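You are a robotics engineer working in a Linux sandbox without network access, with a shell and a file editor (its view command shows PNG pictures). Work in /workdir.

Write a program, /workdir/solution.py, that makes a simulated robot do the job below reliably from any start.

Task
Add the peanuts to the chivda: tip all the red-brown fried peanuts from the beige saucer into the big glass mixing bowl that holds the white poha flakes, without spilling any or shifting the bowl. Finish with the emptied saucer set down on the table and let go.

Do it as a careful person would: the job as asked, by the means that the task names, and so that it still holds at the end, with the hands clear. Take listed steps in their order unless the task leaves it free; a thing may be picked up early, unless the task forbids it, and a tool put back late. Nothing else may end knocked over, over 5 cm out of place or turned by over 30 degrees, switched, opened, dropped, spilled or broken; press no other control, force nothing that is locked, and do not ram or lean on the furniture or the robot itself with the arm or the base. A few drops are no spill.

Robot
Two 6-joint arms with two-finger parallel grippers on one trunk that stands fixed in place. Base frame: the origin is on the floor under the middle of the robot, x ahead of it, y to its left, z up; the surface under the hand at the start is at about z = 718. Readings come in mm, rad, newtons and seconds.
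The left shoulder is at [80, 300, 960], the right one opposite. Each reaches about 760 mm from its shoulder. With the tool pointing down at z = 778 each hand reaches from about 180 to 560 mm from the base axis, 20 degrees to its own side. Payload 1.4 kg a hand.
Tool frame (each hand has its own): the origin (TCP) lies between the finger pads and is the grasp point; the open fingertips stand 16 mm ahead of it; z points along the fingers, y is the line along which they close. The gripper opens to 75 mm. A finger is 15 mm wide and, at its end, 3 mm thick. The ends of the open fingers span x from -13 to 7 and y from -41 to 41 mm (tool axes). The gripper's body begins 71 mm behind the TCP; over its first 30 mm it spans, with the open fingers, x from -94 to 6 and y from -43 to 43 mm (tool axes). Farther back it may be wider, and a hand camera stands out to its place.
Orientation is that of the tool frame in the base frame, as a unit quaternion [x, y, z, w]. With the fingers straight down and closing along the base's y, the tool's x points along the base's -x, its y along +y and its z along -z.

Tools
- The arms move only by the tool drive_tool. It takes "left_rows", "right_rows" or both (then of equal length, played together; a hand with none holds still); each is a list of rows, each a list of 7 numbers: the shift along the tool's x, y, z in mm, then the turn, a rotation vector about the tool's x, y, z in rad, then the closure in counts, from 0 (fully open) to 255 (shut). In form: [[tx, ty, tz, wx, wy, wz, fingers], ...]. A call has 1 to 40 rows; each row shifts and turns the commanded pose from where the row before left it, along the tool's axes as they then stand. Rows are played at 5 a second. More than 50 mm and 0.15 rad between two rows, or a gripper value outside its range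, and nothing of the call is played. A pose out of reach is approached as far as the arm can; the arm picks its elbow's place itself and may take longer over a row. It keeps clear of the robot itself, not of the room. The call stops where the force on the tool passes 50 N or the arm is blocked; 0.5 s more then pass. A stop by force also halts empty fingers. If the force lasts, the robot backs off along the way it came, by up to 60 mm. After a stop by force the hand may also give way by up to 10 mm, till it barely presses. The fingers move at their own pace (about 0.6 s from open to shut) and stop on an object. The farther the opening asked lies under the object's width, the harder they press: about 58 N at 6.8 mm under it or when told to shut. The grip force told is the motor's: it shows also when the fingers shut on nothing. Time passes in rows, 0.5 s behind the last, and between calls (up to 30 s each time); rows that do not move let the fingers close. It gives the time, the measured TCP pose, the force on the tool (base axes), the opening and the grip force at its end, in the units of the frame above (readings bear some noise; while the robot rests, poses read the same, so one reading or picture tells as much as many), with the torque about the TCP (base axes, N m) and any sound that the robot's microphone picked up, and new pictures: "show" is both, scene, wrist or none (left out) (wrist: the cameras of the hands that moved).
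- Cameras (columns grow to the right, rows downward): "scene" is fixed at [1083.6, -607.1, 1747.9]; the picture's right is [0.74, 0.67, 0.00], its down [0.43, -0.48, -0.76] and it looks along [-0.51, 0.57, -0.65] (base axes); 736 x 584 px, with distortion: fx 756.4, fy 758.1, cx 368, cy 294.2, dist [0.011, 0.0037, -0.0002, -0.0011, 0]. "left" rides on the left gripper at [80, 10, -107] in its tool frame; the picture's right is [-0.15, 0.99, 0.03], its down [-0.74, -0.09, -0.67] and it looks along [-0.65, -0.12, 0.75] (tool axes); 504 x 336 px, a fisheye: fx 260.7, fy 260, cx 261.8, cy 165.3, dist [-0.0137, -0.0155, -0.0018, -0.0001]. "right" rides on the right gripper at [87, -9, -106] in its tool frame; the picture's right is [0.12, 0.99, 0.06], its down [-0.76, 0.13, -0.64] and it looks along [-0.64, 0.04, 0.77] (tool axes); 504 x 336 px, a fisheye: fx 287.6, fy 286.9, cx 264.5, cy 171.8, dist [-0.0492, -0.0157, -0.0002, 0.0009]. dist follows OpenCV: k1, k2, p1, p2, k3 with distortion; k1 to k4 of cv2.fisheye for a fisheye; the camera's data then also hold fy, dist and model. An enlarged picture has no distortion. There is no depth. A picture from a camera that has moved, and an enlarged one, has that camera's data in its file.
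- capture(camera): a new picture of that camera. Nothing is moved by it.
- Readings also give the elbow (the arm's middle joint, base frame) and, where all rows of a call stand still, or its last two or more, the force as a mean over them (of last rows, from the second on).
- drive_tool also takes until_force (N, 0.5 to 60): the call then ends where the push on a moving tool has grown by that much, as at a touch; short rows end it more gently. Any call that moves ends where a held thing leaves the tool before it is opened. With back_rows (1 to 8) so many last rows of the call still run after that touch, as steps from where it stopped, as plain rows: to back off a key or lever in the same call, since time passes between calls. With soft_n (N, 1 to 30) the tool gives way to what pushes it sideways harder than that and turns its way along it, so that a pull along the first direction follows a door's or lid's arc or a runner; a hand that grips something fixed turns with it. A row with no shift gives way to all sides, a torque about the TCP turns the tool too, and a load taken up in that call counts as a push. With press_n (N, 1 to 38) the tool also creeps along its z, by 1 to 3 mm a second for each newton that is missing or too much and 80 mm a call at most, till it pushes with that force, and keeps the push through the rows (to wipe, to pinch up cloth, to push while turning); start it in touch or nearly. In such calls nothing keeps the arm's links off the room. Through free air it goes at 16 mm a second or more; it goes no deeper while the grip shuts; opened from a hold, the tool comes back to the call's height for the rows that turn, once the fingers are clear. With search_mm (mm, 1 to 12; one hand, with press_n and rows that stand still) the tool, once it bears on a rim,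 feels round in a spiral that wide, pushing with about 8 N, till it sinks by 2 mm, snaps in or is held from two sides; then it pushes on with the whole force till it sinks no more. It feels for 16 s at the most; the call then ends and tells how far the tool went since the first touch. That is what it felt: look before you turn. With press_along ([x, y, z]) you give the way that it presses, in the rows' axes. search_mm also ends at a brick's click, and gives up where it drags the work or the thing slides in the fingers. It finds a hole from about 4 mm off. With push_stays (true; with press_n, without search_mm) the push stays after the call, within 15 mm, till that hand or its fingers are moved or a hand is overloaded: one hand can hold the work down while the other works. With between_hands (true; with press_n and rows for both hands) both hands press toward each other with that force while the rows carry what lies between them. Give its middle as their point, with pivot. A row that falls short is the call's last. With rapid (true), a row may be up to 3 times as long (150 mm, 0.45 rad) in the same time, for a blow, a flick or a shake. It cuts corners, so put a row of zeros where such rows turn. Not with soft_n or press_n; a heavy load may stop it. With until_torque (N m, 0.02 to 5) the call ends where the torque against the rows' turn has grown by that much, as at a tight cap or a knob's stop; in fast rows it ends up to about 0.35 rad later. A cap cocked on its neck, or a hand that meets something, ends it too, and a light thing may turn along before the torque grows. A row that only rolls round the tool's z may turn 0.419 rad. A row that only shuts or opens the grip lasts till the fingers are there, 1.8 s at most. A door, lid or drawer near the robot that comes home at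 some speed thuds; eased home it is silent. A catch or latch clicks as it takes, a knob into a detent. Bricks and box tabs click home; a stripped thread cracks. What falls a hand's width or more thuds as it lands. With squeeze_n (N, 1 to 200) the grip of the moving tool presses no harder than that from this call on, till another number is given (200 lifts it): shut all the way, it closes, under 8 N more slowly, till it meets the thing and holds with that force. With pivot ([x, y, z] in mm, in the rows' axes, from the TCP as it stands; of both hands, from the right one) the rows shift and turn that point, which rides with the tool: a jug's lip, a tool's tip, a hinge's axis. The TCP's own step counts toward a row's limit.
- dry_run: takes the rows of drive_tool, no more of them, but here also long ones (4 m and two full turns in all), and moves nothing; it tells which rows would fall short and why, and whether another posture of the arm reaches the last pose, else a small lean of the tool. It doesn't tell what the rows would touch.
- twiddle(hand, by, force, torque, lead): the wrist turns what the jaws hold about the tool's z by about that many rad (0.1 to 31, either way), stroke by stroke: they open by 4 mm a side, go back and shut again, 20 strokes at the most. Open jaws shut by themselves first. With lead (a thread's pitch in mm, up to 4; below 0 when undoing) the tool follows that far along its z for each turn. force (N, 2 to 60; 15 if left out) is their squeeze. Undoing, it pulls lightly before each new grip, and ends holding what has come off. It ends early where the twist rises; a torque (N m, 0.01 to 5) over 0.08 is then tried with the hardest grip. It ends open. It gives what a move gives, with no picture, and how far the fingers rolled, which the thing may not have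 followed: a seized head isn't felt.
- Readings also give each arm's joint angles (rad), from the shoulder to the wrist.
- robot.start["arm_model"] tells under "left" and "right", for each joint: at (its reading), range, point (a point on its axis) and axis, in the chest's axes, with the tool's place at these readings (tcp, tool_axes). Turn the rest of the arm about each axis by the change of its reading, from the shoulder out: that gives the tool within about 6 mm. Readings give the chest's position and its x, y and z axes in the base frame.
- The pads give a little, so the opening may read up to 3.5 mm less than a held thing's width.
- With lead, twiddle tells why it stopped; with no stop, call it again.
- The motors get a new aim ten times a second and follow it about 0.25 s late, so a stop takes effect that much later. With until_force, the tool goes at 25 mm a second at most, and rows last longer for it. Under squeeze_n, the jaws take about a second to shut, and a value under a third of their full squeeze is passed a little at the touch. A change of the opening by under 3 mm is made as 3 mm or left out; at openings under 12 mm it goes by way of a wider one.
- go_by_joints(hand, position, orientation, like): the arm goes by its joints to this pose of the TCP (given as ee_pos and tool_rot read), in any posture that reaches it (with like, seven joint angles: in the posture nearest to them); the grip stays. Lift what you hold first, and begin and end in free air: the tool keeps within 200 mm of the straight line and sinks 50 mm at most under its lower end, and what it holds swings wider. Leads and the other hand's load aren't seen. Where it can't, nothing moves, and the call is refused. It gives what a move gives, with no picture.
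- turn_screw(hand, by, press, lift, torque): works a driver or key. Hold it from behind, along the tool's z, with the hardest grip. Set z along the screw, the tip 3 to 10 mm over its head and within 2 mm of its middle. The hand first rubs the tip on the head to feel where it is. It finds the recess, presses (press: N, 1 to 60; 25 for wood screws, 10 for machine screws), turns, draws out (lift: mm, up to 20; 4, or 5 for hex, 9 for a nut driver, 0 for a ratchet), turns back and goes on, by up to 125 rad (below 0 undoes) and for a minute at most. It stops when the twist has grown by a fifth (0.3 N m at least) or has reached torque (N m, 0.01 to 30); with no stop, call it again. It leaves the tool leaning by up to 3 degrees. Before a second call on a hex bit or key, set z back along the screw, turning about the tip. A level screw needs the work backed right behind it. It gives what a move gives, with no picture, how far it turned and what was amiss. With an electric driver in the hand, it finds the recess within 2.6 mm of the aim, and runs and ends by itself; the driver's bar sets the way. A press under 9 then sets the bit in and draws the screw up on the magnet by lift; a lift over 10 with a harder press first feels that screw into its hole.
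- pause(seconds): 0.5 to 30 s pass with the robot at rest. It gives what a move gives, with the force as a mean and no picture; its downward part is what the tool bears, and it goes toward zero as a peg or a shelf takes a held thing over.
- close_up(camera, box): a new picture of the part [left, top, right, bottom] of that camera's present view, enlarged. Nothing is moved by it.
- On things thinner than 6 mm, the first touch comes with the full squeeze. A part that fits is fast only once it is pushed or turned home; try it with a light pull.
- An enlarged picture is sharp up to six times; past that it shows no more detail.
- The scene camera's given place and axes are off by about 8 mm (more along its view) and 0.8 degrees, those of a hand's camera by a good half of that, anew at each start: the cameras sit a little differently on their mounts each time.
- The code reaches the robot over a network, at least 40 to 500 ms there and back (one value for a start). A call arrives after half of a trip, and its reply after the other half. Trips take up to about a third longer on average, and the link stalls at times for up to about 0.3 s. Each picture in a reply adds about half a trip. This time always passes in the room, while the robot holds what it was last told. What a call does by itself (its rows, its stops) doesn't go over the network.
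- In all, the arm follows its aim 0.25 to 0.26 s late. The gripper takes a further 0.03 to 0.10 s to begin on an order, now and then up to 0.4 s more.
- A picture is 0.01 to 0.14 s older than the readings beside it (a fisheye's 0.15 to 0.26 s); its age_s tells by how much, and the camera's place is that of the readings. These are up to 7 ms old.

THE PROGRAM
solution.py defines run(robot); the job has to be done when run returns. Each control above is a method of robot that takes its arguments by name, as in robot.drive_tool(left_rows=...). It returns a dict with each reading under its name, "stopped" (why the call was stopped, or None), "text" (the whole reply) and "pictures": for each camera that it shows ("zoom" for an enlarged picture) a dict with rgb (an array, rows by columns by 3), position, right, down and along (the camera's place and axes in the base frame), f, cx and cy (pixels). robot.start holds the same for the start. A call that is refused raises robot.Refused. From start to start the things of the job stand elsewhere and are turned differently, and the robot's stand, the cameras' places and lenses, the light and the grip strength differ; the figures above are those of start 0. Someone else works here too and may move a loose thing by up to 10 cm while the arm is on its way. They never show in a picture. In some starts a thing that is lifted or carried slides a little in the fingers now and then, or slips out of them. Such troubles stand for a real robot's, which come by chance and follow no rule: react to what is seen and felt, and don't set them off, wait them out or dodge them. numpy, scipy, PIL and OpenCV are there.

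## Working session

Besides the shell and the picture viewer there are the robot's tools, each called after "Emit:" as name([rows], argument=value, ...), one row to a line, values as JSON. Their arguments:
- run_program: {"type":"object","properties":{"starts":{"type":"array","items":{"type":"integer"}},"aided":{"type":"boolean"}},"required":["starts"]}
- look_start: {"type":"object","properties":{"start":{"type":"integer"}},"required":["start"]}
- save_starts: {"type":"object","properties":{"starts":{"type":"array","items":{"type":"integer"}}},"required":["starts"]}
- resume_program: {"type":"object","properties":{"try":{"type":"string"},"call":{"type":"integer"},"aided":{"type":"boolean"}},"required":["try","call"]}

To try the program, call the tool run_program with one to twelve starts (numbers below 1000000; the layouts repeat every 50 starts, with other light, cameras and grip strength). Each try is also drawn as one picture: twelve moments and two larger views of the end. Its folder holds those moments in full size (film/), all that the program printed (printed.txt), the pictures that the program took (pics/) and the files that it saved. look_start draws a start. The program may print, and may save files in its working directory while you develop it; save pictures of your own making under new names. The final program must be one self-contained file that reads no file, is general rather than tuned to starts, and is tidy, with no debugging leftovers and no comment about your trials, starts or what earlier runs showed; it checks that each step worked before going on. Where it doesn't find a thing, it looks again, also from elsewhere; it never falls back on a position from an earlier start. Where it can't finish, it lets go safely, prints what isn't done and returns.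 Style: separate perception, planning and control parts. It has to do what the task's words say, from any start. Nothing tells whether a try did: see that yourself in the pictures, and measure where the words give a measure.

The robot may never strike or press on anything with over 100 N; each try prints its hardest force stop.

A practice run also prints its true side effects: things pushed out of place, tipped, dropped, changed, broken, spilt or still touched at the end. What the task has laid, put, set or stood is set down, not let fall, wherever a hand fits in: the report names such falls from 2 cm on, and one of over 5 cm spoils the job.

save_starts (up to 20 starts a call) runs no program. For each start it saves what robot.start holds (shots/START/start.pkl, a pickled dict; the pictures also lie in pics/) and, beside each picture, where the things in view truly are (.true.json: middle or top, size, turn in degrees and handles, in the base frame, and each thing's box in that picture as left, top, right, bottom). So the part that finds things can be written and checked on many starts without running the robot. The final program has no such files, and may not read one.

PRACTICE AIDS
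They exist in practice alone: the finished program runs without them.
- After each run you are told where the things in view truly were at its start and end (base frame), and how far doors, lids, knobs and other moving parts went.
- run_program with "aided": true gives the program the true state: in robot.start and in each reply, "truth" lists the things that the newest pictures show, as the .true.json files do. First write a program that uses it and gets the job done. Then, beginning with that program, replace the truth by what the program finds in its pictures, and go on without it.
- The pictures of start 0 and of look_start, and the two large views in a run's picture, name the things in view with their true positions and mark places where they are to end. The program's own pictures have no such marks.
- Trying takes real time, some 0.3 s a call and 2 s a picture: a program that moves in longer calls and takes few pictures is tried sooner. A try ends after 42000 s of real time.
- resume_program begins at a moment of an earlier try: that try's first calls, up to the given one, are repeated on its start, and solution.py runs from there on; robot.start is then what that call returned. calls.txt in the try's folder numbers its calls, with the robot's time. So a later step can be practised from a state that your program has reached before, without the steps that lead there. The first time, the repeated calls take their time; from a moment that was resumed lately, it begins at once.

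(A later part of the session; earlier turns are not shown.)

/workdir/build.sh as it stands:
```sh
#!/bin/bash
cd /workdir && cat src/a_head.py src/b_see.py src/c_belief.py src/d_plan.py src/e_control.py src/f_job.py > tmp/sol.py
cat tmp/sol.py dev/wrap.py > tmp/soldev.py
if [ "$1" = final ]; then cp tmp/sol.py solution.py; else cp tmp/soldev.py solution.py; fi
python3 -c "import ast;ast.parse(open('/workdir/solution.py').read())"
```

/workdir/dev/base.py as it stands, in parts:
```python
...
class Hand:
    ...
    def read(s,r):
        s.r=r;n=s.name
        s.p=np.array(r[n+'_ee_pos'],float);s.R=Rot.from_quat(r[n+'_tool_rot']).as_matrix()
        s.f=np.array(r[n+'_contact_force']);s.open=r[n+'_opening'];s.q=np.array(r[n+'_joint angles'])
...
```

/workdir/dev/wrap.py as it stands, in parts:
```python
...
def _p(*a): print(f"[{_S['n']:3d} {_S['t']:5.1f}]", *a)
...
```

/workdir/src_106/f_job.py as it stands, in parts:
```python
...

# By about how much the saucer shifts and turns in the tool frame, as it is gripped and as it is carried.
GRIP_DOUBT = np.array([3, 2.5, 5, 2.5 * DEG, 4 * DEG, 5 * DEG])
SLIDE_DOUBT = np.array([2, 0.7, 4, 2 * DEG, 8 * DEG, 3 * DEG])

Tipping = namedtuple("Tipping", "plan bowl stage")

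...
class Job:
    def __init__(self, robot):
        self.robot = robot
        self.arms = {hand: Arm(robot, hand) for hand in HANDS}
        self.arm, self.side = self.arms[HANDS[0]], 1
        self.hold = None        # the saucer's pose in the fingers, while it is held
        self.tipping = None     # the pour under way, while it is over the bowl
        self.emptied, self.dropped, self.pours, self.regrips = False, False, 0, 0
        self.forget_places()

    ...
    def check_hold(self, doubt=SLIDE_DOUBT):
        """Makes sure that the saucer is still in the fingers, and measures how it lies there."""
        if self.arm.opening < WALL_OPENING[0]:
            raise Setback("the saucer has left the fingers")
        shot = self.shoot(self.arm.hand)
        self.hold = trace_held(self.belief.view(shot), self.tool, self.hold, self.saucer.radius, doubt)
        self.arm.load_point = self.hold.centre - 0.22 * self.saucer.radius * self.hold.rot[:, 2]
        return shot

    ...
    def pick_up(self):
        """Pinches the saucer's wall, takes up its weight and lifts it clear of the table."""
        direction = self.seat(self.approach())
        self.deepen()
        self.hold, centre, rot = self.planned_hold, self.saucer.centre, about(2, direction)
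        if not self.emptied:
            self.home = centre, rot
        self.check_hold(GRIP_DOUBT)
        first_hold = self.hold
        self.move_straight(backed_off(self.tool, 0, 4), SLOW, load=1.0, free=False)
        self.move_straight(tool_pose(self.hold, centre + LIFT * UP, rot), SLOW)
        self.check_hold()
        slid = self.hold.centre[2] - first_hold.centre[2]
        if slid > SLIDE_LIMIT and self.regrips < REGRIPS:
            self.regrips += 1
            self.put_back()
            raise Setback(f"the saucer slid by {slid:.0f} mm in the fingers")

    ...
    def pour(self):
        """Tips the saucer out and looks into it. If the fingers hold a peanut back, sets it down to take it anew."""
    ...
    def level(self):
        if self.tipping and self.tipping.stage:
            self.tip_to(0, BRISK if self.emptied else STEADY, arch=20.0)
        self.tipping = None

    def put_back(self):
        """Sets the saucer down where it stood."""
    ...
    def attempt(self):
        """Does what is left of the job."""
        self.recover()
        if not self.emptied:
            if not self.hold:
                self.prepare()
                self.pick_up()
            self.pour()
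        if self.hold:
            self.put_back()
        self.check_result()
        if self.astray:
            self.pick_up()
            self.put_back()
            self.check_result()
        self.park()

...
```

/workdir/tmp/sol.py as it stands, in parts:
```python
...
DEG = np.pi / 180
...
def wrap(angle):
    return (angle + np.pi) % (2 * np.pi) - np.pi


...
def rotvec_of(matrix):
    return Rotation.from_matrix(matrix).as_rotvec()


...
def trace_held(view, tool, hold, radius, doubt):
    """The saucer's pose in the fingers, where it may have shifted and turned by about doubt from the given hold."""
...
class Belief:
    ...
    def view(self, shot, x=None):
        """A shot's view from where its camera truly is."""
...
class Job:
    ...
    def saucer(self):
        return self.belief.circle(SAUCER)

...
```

View /workdir/tmp/m2.png

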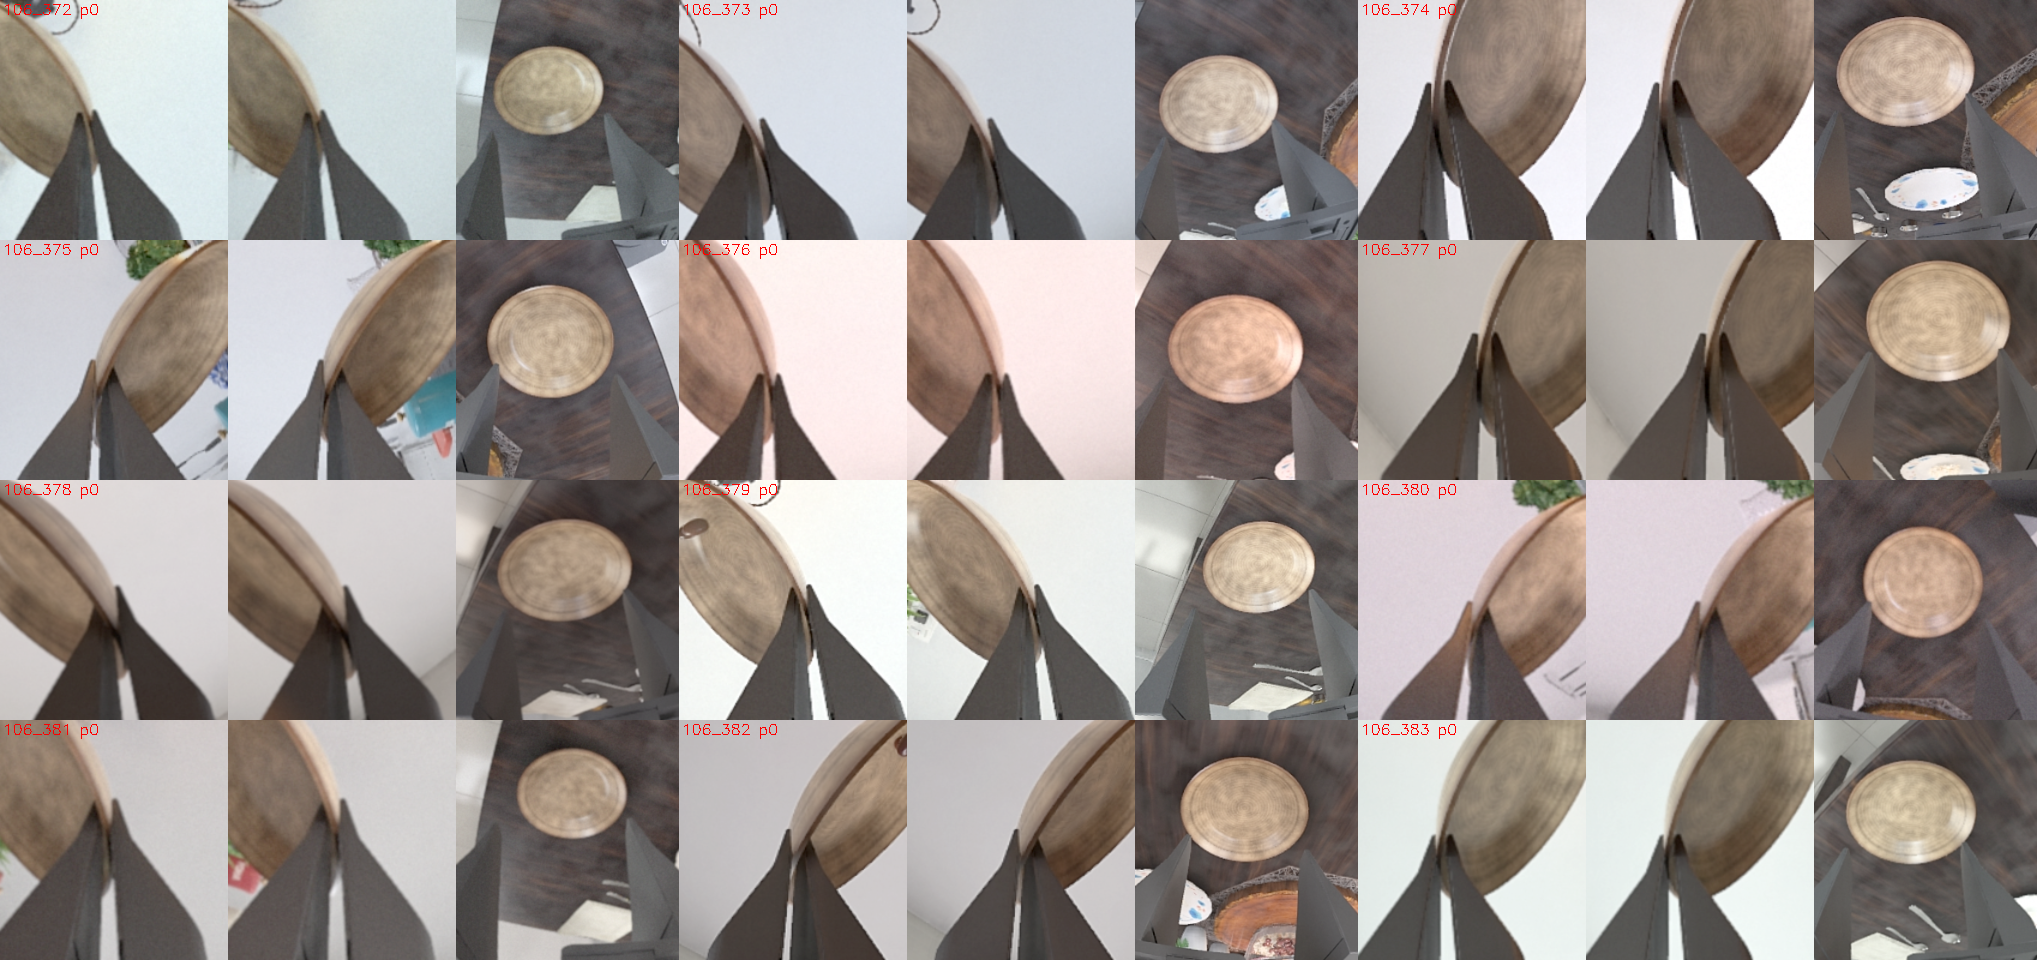

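View /workdir/runs/106_start372/film.png

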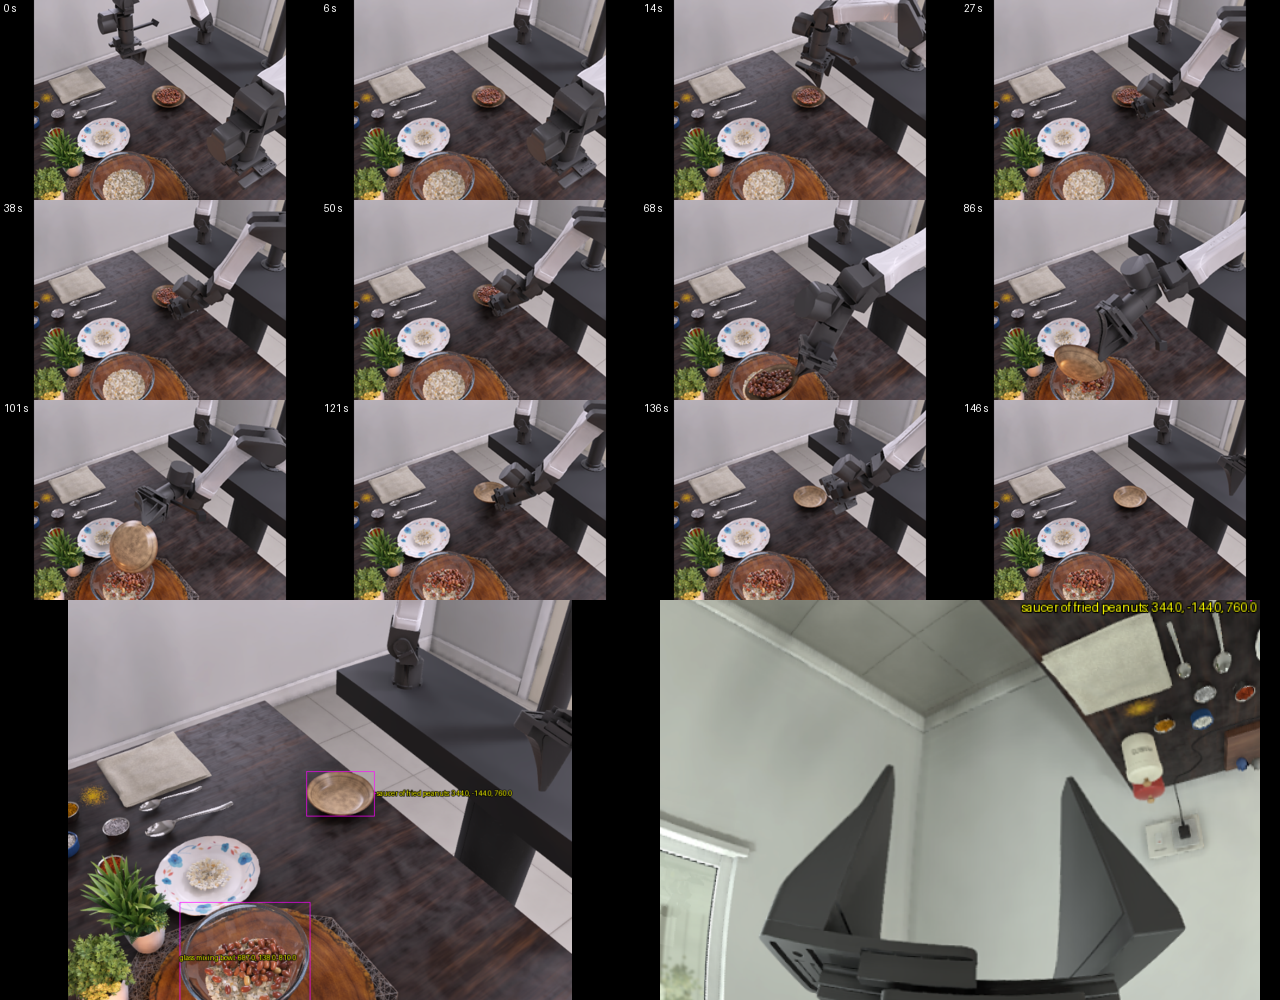

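```bash
cd /workdir && cut -c1-200 runs/106_start372/calls.txt | head -34; cat runs/106_start372/printed.txt; ls runs/106_start372 runs/106_start372/pics | head -70; echo; cut -c1-100 runs/106_start374/calls.txt | tr '\n' ';'
```

```text
1 0.1 s capture
2 5.7 s drive_tool
3 5.9 s capture
4 9.2 s drive_tool
5 9.3 s capture
6 14.4 s drive_tool
7 14.6 s capture
8 16.7 s drive_tool
9 21.2 s drive_tool
10 23.1 s drive_tool
11 23.2 s capture
12 27.4 s drive_tool
13 27.6 s capture
14 29.3 s drive_tool
15 29.4 s capture
16 32.3 s drive_tool
17 32.4 s capture
18 34.0 s drive_tool
19 34.2 s capture
20 35.8 s drive_tool
21 36.0 s capture
22 38.1 s drive_tool
23 39.2 s drive_tool
24 40.4 s drive_tool
25 42.1 s drive_tool
26 43.9 s drive_tool
27 45.0 s drive_tool
28 45.1 s capture
29 48.2 s drive_tool
30 50.3 s drive_tool
31 50.4 s capture
32 53.1 s drive_tool
33 61.6 s drive_tool
34 61.8 s capture
Setback: the left arm was stopped: stopped in row 7 (left hand): the held thing left the tool; the commanded pose is now the measured one
Done: the saucer was tipped out over the bowl and stands empty on the table.
runs/106_start372:
calls.txt
film
film.png
pics
printed.txt
solution.py

runs/106_start372/pics:
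000_left.json
000_left.png
000_right.json
000_right.png
000_scene.json
000_scene.png
001_scene.json
001_scene.png
004_scene.json
004_scene.png
006_left.json
006_left.png
009_left.json
009_left.png
014_left.json
014_left.png
017_left.json
017_left.png
019_left.json
019_left.png
021_left.json
021_left.png
024_left.json
024_left.png
026_left.json
026_left.png
035_left.json
035_left.png
039_left.json
039_left.png
043_left.json
043_left.png
045_left.json
045_left.png
048_left.json
048_left.png
050_left.json
050_left.png
053_left.json
053_left.png
055_left.json
055_left.png
058_left.json
058_left.png
060_left.json
060_left.png
063_left.json
063_left.png
069_left.json
069_left.png
072_left.json
072_left.png
082_left.json
082_left.png

1 0.1 s capture;2 4.5 s drive_tool;3 6.9 s drive_tool;4 7.0 s capture;5 9.9 s drive_tool;6 13.1 s drive_tool;7 13.4 s capture;8 17.1 s drive_tool;9 17.2 s capture;10 19.0 s drive_tool;11 23.8 s drive_tool;12 25.6 s drive_tool;13 25.6 s capture;14 29.5 s drive_tool;15 29.6 s capture;16 32.5 s drive_tool;17 32.6 s capture;18 34.1 s drive_tool;19 34.2 s capture;20 36.4 s drive_tool;21 37.4 s drive_tool;22 38.6 s drive_tool;23 40.2 s drive_tool;24 41.9 s drive_tool;25 42.9 s drive_tool;26 42.9 s capture;27 45.9 s drive_tool;28 47.9 s drive_tool;29 48.0 s capture;30 54.8 s drive_tool;31 54.9 s capture;32 57.8 s drive_tool;33 57.9 s capture;34 60.7 s drive_tool;35 60.8 s capture;36 61.1 s capture;37 62.6 s drive_tool;38 62.7 s capture;39 67.4 s drive_tool;40 67.5 s capture;41 71.5 s drive_tool;42 71.5 s capture;43 75.7 s drive_tool;44 75.8 s capture;45 80.2 s drive_tool;46 80.3 s capture;47 84.5 s drive_tool;48 84.5 s capture;49 89.3 s drive_tool;50 91.4 s pause;51 99.4 s drive_tool;52 99.5 s capture;53 106.3 s drive_tool;54 106.4 s capture;55 108.9 s drive_tool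;56 111.7 s drive_tool;57 112.7 s drive_tool;58 116.9 s drive_tool;59 118.9 s drive_tool;60 120.3 s drive_tool;61 124.9 s drive_tool;62 125.0 s capture;63 129.1 s drive_tool;
```

View /workdir/tmp/m0.png

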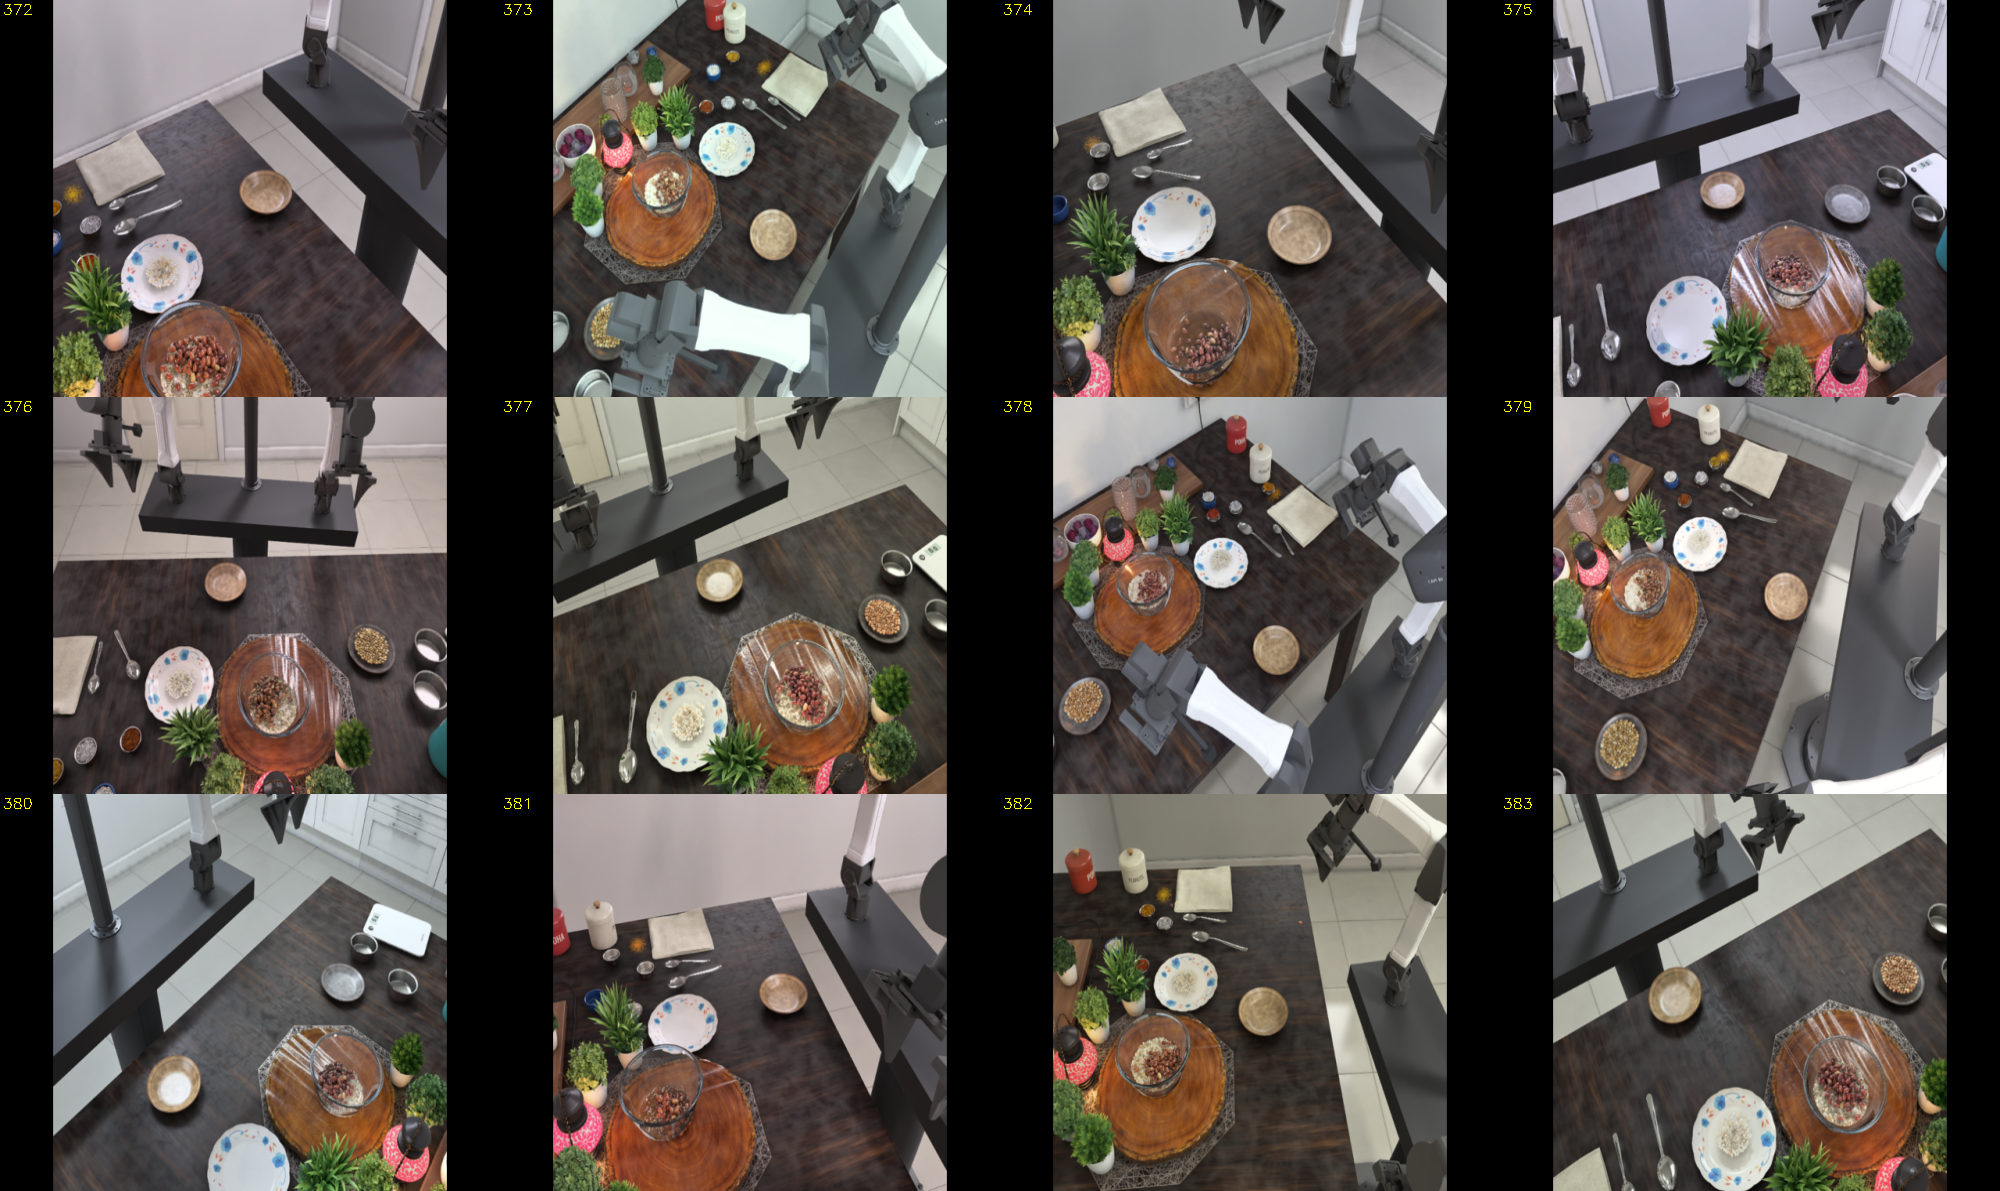

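```bash
cd /workdir && ls runs/106_start382/pics | grep png | tr '\n' ' '; python3 - <<'E'
import cv2,numpy as np,glob
g=lambda f:(255*(cv2.imread(f)/255)**.7).astype(np.uint8)
def pic(d,call):
    calls=open(d+'/calls.txt').readlines()
    allp=[f for f in sorted(glob.glob(d+'/pics/*.png')) if '/000_' not in f]
    f=allp[sum('capture' in l for l in calls[:call])-1]
    return cv2.putText(cv2.resize(g(f),(504,336)),f'{d[-3:]} call {call}',(2,14),0,.5,(0,0,255))
a=[pic('runs/106_start372',c) for c in (28,31,34,56)]
b=[pic('runs/106_start382',c) for c in (42,45,51,60)]
cv2.imwrite('tmp/m3.png',np.vstack([np.hstack(a),np.hstack(b)]))
E
```

```text
000_left.png 000_right.png 000_scene.png 001_scene.png 005_scene.png 009_right.png 011_right.png 017_right.png 019_right.png 022_right.png 024_right.png 029_right.png 031_right.png 033_right.png 038_right.png 040_right.png 043_right.png 051_right.png 055_right.png 063_scene.png 064_scene.png 066_right.png 069_right.png 074_right.png 077_right.png 079_right.png 081_right.png 086_right.png 088_right.png 093_right.png 095_right.png 098_right.png 106_right.png 110_right.png 113_right.png 115_right.png 117_right.png 120_right.png 122_right.png 125_right.png 127_right.png 129_right.png 132_right.png 137_right.png 139_right.png 150_right.png 
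```

View /workdir/tmp/m3.png

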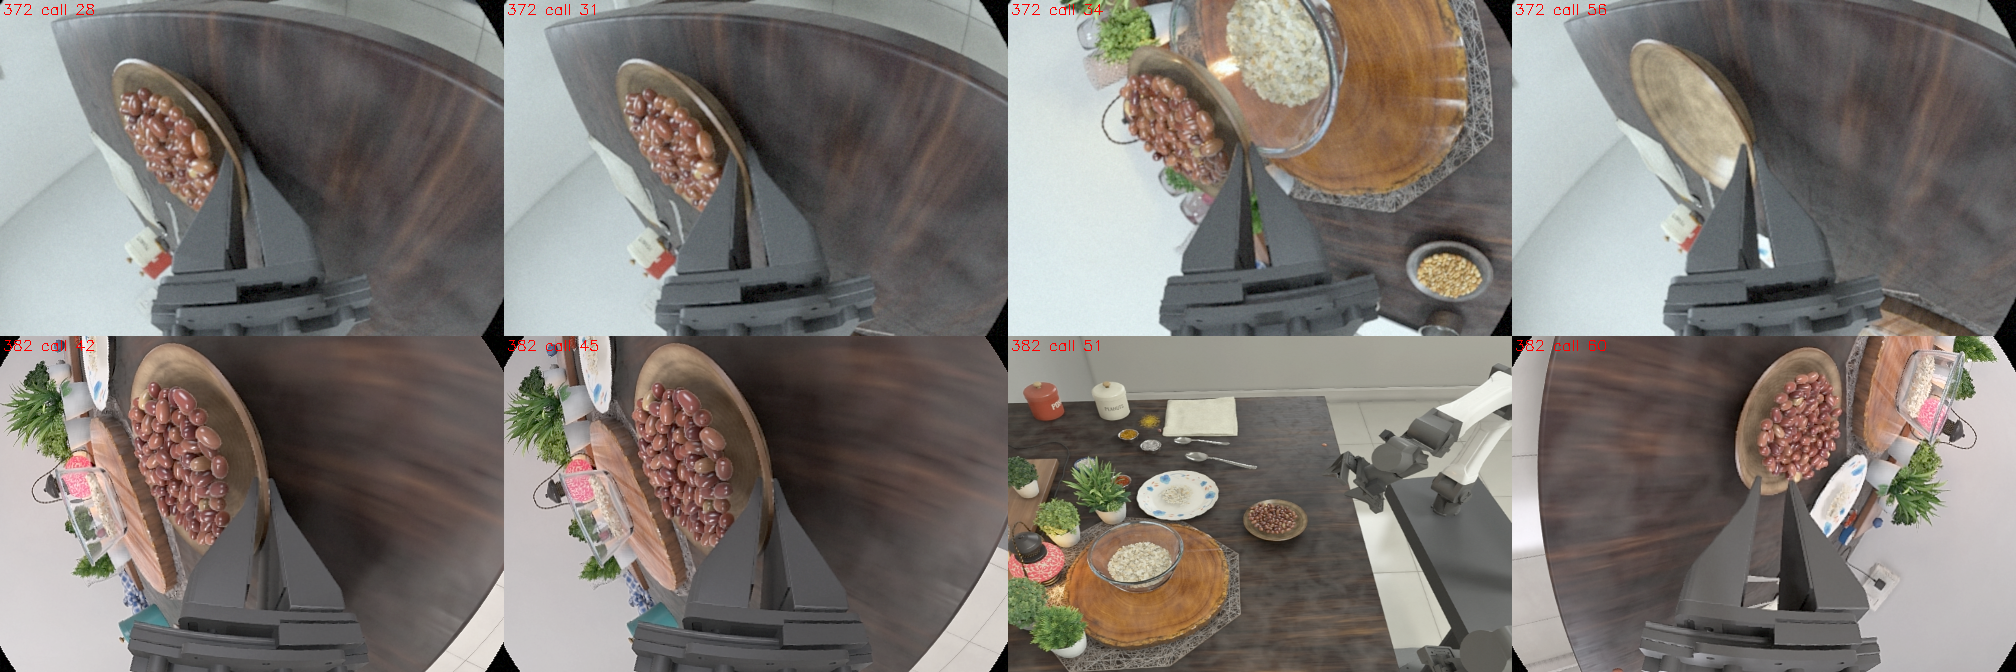

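```bash
cd /workdir && python3 - <<'E'
p='src/f_job.py';s=open(p).read()
def sub(a,b):
    global s
    assert s.count(a)==1,a
    s=s.replace(a,b)
sub('''# By about how much the saucer shifts and turns in the tool frame, as it is gripped and as it is carried.
''','''# By about how much the saucer shifts and turns in the tool frame: as it is gripped, as it is carried, and at a stop.
''')
sub('''8 * DEG, 3 * DEG])
''','''8 * DEG, 3 * DEG])
STOP_DOUBT = np.array([3, 1.5, 10, 4 * DEG, 8 * DEG, 3 * DEG])
''')
sub('''        self.tipping = None     # the pour under way''','''        self.first_hold = None  # and as it was gripped
        self.tipping = None     # the pour under way''')
sub('''        first_hold = self.hold
''','''        self.first_hold = self.hold
''')
sub('''        self.check_hold()
        slid = self.hold.centre[2] - first_hold.centre[2]
''','''
    def check_slide(self):
        """Sets the saucer down to take it anew if it has slid far out of the fingers."""
        self.check_hold()
        slid = self.hold.centre[2] - self.first_hold.centre[2]
''')
sub('''                self.pick_up()
            self.pour()
''','''                self.pick_up()
            self.check_slide()
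            self.pour()
''')
sub('''            self.pick_up()
            self.put_back()
''','''            self.pick_up()
            self.check_hold()
            self.put_back()
''')
sub('''WALL_OPENING[0]:
            self.level()
''','''WALL_OPENING[0]:
            self.check_hold(STOP_DOUBT)
            self.level()
''')
open(p,'w').write(s)
E
diff src_106/f_job.py src/f_job.py; ./build.sh; cat dev/wrap.py | head -80
```

```text
17c17
< # By about how much the saucer shifts and turns in the tool frame, as it is gripped and as it is carried.
---
> # By about how much the saucer shifts and turns in the tool frame: as it is gripped, as it is carried, and at a stop.
19a20
> STOP_DOUBT = np.array([3, 1.5, 10, 4 * DEG, 8 * DEG, 3 * DEG])
33a35
>         self.first_hold = None  # and as it was gripped
273c275
<         first_hold = self.hold
---
>         self.first_hold = self.hold
275a278,280
> 
>     def check_slide(self):
>         """Sets the saucer down to take it anew if it has slid far out of the fingers."""
277c282
<         slid = self.hold.centre[2] - first_hold.centre[2]
---
>         slid = self.hold.centre[2] - self.first_hold.centre[2]
352a358
>             self.check_hold(STOP_DOUBT)
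364a371
>             self.check_slide()
370a378
>             self.check_hold()


# ---------------- development wrapper ----------------
import pickle, traceback, time as _time
np.set_printoptions(suppress=True, precision=1, linewidth=220)
_SA, _BO = 'saucer of fried peanuts', 'glass mixing bowl'
_S = dict(truth={}, t=0, n=0)
class _Rec:
    def __init__(s, robot):
        s._r, s.start, s.Refused, s.log = robot, robot.start, robot.Refused, []
        s._note('start', {}, robot.start)
    def _note(s, name, kw, r):
        d = dict(r)
        d['pictures'] = {c: {k: v for k, v in p.items() if k != 'rgb'} for c, p in (r.get('pictures') or {}).items()}
        s.log.append((name, kw, d)); _S['n'] = len(s.log) - 1
        for t in r.get('truth') or []: _S['truth'][t['name']] = t
        if 't' in r: _S['t'] = r['t']; _S['last'] = d
    def __getattr__(s, name):
        def call(**kw):
            r = getattr(s._r, name)(**kw); s._note(name, kw, r); return r
        return call
def _p(*a): print(f"[{_S['n']:3d} {_S['t']:5.1f}]", *a)
def _tr(name):
    t = _S['truth'].get(name)
    return None if t is None else (np.array([*t['centre'][:2], t['foot_top_z'][1]], float), t.get('tilt', 0), np.array(t['centre'], float))
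def _patch():
    o_move, o_sees, o_hold, o_grip, o_abs, o_th, o_pa = Job.move, Job.sees, Job.check_hold, Arm.grip, Belief.fused, trace_rim, peanut_contrast
    def move(s, path, pace, **how):
        o_move(s, path, pace, **how); a = s.arm
        _p('move', a.hand[0], 'err', a.chain.pose(a.joints)[0] - a.chain.pose(path[-1])[0], 'dq', (a.joints - path[-1]) / DEG, 'q', (a.joints / DEG).round(), 'W %.2f' % a.model[-1], 'f', _S['last'][a.hand + '_contact_force'], 'op', a.opening)
    F = []
    def fused(s, kind, shot, g, drift):
        r = o_abs(s, kind, shot, g, drift); F.append('(%.2f %.2f d%d s%.1f)' % (g.share, g.clarity, drift, r[0])); return r
    def sees(s, kind, shot):
        F.clear(); T.clear(); ok = o_sees(s, kind, shot); t = _tr(_SA if kind == SAUCER else _BO); c = s.belief.circle(kind)
        _p('sees', kind, shot.camera, ok, c.centre, 'r %.1f' % c.radius, '' if t is None else c.centre - t[0], ' '.join(F[:4]) or T[:1]); return ok
    T = []
    def trace(*a):
        g = o_th(*a); T.append('%.2f/%.2f' % (g.share, g.clarity)); return g
    def check_hold(s, *a):
        r = o_hold(s, *a); u = usual_hold(s.side, s.saucer.radius); t = _tr(_SA); c, R = s.held
        tcp = ([-PAD, 0, 0] - s.hold.centre) @ s.hold.rot; tcp[0] = -norm(tcp[:2])
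        _p('hold', 'bite', np.array([(tcp[0] + s.saucer.radius) * .71 - tcp[2] * .71, (tcp[0] + s.saucer.radius) * .71 + tcp[2] * .71]), 'cx %.1f' % s.hold.centre[0], 'rot', rotvec_of(s.hold.rot @ u.rot.T) / DEG, 'op', s.arm.opening, 'tilt %.1f' % (np.arccos(R[2, 2]) / DEG),
           '' if t is None else f'true {t[1]} err {c - .19 * s.saucer.radius * R[:, 2] - t[2]}', lipinfo(s, t, R)); return r
    def lipinfo(s, t, R):
        b = _tr(_BO)
        if t is None or b is None or not s.tipping: return ''
        r = s.saucer.radius; n = R[:, 2]; c = t[2] + .19 * r * n; d = unit(n * [1, 1, 0]); down = unit(-UP + n * n[2])
        bowl = Circle(b[0] - 3 * UP, UP, s.bowl.radius); lip = c + r * down - bowl.centre
        balls = placed(s.tool, HAND_BALLS[:, :3]) + c - s.held[0]
        return 'lip %s gap %.0f hand %.0f' % (np.array([lip @ d, lip @ np.cross(UP, d), lip[2]]).round(), bowl_gap(placed((c, R), saucer_shell(r, 48)), bowl).min(), (bowl_gap(balls, bowl) - HAND_BALLS[:, 3]).min())
    def grip(s, o, **k):
        o_grip(s, o, **k); _p('grip', o, s.opening, _S['last'][s.hand + '_gripper_force'])
    o_seat = plan_seat
    def ps(a, o):
        r = o_seat(a, o); t = _S['truth'].get(_SA)
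        _p('seat', o[-1], 'step %.1f' % (r / DEG), 'off %.1f' % ((a[-1] / DEG - t['yaw']) % 22.5 - 11.25) if t else ''); return r
    globals()['plan_seat'] = ps
    o_deep = Job.deepen
    def deepen(s):
        t0 = s.tool; o = s.pinch
        def pinch():
            d = (s.tool[0] - t0[0]) @ t0[1]; _p('stroke out %.1f along %.1f' % (-s.side * d[1], d[2])); o()
        s.pinch = pinch
        try: o_deep(s)
        finally: del s.pinch
    Job.deepen = deepen
    def pa(*a):
        r = o_pa(*a); _p('peanut area', round(1000*r)); return r
    Job.move, Job.sees, Job.check_hold, Arm.grip, Belief.fused = move, sees, check_hold, grip, fused
    globals()['trace_rim'] = trace; globals()['peanut_contrast'] = pa
    for name in ('survey', 'prepare', 'approach', 'line_up', 'level', 'put_back', 'let_go', 'check_result'):
        def mk(o, name):
            def f(s, *a):
                _p('==', name, s.arm.hand, s.side, 'zero', s.belief.x[s.belief.at[s.arm.hand, 'zero']] / DEG, 'cam', s.belief.x[s.belief.at[s.arm.hand, 'camera']][:3], 'F', s.arm.model[:6] / DEG * 10); return o(s, *a)
            return f
        if hasattr(Job, name): setattr(Job, name, mk(getattr(Job, name), name))
_patch()
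_run = run
def run(robot):
```

```bash
cd /workdir && cp dev/wrap.py dev/wrap_old.py && python3 - <<'E'
p='dev/wrap.py';s=open(p).read()
a="        r = o_hold(s, *a); u = usual_hold"
assert a in s
s=s.replace(a,"""        h0 = s.hold; r = o_hold(s, *a); h2 = trace_held(s.belief.view(r), s.tool, h0, s.saucer.radius, STOP_DOUBT)
        _p('widefit', h2.centre - s.hold.centre, rotvec_of(h2.rot @ s.hold.rot.T) / DEG, 'moved', s.hold.centre - h0.centre)
        u = usual_hold""")
open(p,'w').write(s)
E
./build.sh
```

```text
(no output)
```

Emit:
run_program(starts=[372,354,371,368], aided=true)

```text
start 372: the program ran to its end; ended at 144 s after 62 calls; force stops 0; side effects: spilled 2 ml, and the words allow no drop; something was spilt; picture: runs/107_start372/film.png
truly, at the start (base frame, mm): saucer of fried peanuts middle [348.0, -149.0, 760.0], turned 66.0 degrees; glass mixing bowl middle [687.0, 138.0, 810.0], turned 6.0 degrees; saucer of chana dal middle [528.0, 440.0, 757.0], turned -121.0 degrees; teaspoon middle [632.0, -327.0, 753.0], turned 4.0 degrees; spoon middle [621.0, -249.0, 755.0], turned 2.0 degrees; napkin middle [630.0, -449.0, 748.0], its own corners [[530.0, -359.0, 747.0], [530.0, -365.0, 748.0], [537.0, -362.0, 749.0], [540.0, -360.0, 750.0]], 26% lying open; round wooden board middle [683.0, 169.0, 758.0], turned -87.0 degrees; steel snack bowl middle [501.0, 599.0, 767.0], turned -91.0 degrees; flowered plate middle [653.0, -91.0, 757.0], turned -59.0 degrees; openwork place mat middle [703.0, 173.0, 747.0], turned -87.0 degrees; salt cup middle [754.0, -289.0, 757.0], turned -47.0 degrees; steel snack bowl middle [673.0, 554.0, 767.0], turned -94.0 degrees; artificial fir tree middle [790.0, 325.0,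 827.0], turned -87.0 degrees; chilli cup middle [790.0, -195.0, 757.0], turned -80.0 degrees; kitchen scale tare button middle [512.0, 700.0, 764.0], slid to -0.0 (shut 0.0, open 2.0)
truly, at the end (base frame, mm): saucer of fried peanuts middle [339.0, -140.0, 760.0], turned 58.0 degrees; glass mixing bowl middle [687.0, 138.0, 810.0], turned 6.0 degrees
truly, parts that move: kitchen scale tare button slides from 0 (shut) to 2 (open) mm: -0 at the start, -0 to -0 on the way, -0 at the end
                                                                                                                                                                                                                                                                                                                                                                                                                                                                                                                                                                                                                                                                                                                                                                                                                                                                                                                                                                                                                                                                                                                                                                                                                                                                                                                                                                                                                                                                                                                                                                                                                                                                                                                                                                                                                                                                                                                                                                         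                                                                                                                                                                                                                                                                                                                                                                                                                                                                                                                                                                                                                 end 143.9

start 354: the program ran to its end; ended at 170 s after 85 calls; force stops 0; side effects: none; picture: runs/107_start354/film.png
truly, at the start (base frame, mm): saucer of fried peanuts middle [368.0, -110.0, 823.0], turned 158.0 degrees; glass mixing bowl middle [708.0, 60.0, 879.0], turned 140.0 degrees; spoon middle [571.0, -329.0, 818.0], turned -19.0 degrees; saucer of chana dal middle [579.0, 415.0, 820.0], turned -63.0 degrees; teaspoon middle [546.0, -439.0, 815.0], turned -5.0 degrees; flowered plate middle [630.0, -181.0, 820.0], turned -65.0 degrees; napkin middle [563.0, -573.0, 810.0], its own corners [[462.0, -461.0, 808.0], [462.0, -467.0, 810.0], [470.0, -466.0, 811.0], [474.0, -463.0, 812.0]], 26% lying open; steel snack bowl middle [563.0, 587.0, 830.0], turned -102.0 degrees; round wooden board middle [695.0, 103.0, 821.0], turned -93.0 degrees; salt cup middle [745.0, -391.0, 820.0], turned -108.0 degrees; turmeric cup middle [732.0, -478.0, 820.0], turned -43.0 degrees; chilli cup middle [770.0, -245.0, 820.0], turned -105.0 degrees; openwork place mat middle [717.0, 104.0, 809.0], turned -93.0 degrees; steel snack bowl middle [725.0, 560.0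, 830.0], turned -127.0 degrees; artificial spider plant middle [798.0, -123.0, 910.0], turned -93.0 degrees; kitchen scale tare button middle [562.0, 698.0, 828.0], slid to -0.0 (shut 0.0, open 2.0)
truly, at the end (base frame, mm): saucer of fried peanuts middle [361.0, -105.0, 823.0], turned 154.0 degrees; glass mixing bowl middle [708.0, 60.0, 879.0], turned 140.0 degrees; saucer of chana dal middle [579.0, 415.0, 820.0], turned -63.0 degrees; teaspoon middle [546.0, -439.0, 815.0], turned -5.0 degrees; napkin middle [563.0, -573.0, 810.0], its own corners [[462.0, -461.0, 808.0], [462.0, -467.0, 810.0], [470.0, -466.0, 811.0], [474.0, -463.0, 812.0]], 26% lying open; steel snack bowl middle [563.0, 587.0, 830.0], turned -102.0 degrees; spoon middle [571.0, -329.0, 818.0], turned -19.0 degrees
truly, parts that move: kitchen scale tare button slides from 0 (shut) to 2 (open) mm: -0 at the start, -0 to -0 on the way, -0 at the end
                                                                                                                                                                                                                                                                                                                                                                                                                                                                                                                                                                                                                                                                                                                                                                                                                                                                                                                                                                                                                                                                                                                                                                                                                                                                                                                                                                                                                                                                                                          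                                                                                                                                                                                                                                                                                                                                                                                                                                                                                                                                                                                                                                                                                                                                                                                                                                                                                                                                                                                                                                                                                end 169.7

start 371: the program ran to its end; ended at 134 s after 60 calls; force stops 0; side effects: none; picture: runs/107_start371/film.png
truly, at the start (base frame, mm): saucer of fried peanuts middle [383.0, -148.0, 714.0], turned 167.0 degrees; glass mixing bowl middle [716.0, 77.0, 763.0], turned 14.0 degrees; saucer of chana dal middle [593.0, 337.0, 712.0], turned -65.0 degrees; steel snack bowl middle [529.0, 494.0, 721.0], turned -121.0 degrees; teaspoon middle [594.0, -402.0, 707.0], turned 2.0 degrees; spoon middle [626.0, -302.0, 710.0], turned -19.0 degrees; flowered plate middle [674.0, -179.0, 712.0], turned -61.0 degrees; steel snack bowl middle [682.0, 459.0, 721.0], turned -125.0 degrees; napkin middle [642.0, -527.0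, 703.0], its own corners [[546.0, -436.0, 702.0], [546.0, -442.0, 703.0], [553.0, -440.0, 704.0], [556.0, -438.0, 705.0]], 26% lying open; kitchen scale tare button middle [520.0, 618.0, 719.0], slid to -0.0 (shut 0.0, open 2.0); round wooden board middle [711.0, 73.0, 713.0], turned -89.0 degrees; openwork place mat middle [731.0, 76.0, 702.0], turned -89.0 degrees; salt cup middle [804.0, -360.0, 712.0], turned -97.0 degrees
truly, at the end (base frame, mm): saucer of fried peanuts middle [380.0, -141.0, 714.0], turned 168.0 degrees; glass mixing bowl middle [716.0, 77.0, 763.0], turned 14.0 degrees
truly, parts that move: kitchen scale tare button slides from 0 (shut) to 2 (open) mm: -0 at the start, -0 to -0 on the way, -0 at the end
                                                                                                                                                                                                                                                                                                                                                                                                                                                                                                                                                                                                                                                                                                                                                                                                                                                                                                                                                                                                                                                                                                                                                                                                                                                                                                                                                                                                                                                                                                                                                                                                                                                                                                                 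                                                                                                                                                                                                                                                                                                                                                                                                                                                                                                                                                                                                                                                                                                                                                                                                                                                                         end 134.3

start 368: the program ran to its end; ended at 141 s after 63 calls; force stops 0; side effects: none; picture: runs/107_start368/film.png
truly, at the start (base frame, mm): saucer of fried peanuts middle [332.0, -89.0, 823.0], turned 111.0 degrees; glass mixing bowl middle [715.0, 70.0, 879.0], turned -84.0 degrees; saucer of chana dal middle [569.0, 387.0, 819.0], turned -63.0 degrees; spoon middle [566.0, -357.0, 817.0], turned -30.0 degrees; steel snack bowl middle [536.0, 532.0, 830.0], turned -39.0 degrees; flowered plate middle [661.0, -200.0, 820.0], turned -61.0 degrees; teaspoon middle [647.0, -464.0, 816.0], turned 6.0 degrees; napkin middle [621.0, -596.0, 810.0], its own corners [[514.0, -491.0, 808.0], [514.0, -498.0, 810.0], [521.0, -496.0, 811.0], [525.0, -493.0, 812.0]], 26% lying open; round wooden board middle [706.0, 87.0, 821.0], turned -89.0 degrees; kitchen scale tare button middle [519.0, 661.0, 828.0], slid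 to -0.0 (shut 0.0, open 2.0); steel snack bowl middle [709.0, 525.0, 830.0], turned -46.0 degrees; salt cup middle [772.0, -426.0, 820.0], turned -126.0 degrees; openwork place mat middle [729.0, 90.0, 809.0], turned -89.0 degrees; chilli cup middle [823.0, -320.0, 820.0], turned -121.0 degrees; artificial fir tree middle [831.0, 255.0, 898.0], turned -89.0 degrees; artificial spider plant middle [824.0, -132.0, 907.0], turned -89.0 degrees
truly, at the end (base frame, mm): saucer of fried peanuts middle [331.0, -83.0, 823.0], turned 110.0 degrees; glass mixing bowl middle [715.0, 70.0, 879.0], turned -84.0 degrees; saucer of chana dal middle [569.0, 387.0, 819.0], turned -63.0 degrees; steel snack bowl middle [536.0, 532.0, 830.0], turned -39.0 degrees; spoon middle [566.0, -357.0, 817.0], turned -30.0 degrees; napkin middle [621.0, -596.0, 810.0], its own corners [[514.0, -491.0, 808.0], [514.0, -498.0, 810.0], [521.0, -496.0, 811.0], [525.0, -493.0, 812.0]], 26% lying open
truly, parts that move: kitchen scale tare button slides from 0 (shut) to 2 (open) mm: -0 at the start, -0 to -0 on the way, -0 at the end
                                                                                                                                                                                                                                                                                                                                                                                                                                                                                                                                                                                                                                                                                                                                                                                                                                                                                                                                                                                                                                                                                                                                                                                                                                                                                                                   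                                                                                                                                                                                                                                                                                                                                                                                                                                                                                                                                                                                                                                                                                                                                                                                                                                                                                                                                                                                                                                                                                                                                                                                                                                                                       end 140.9
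```

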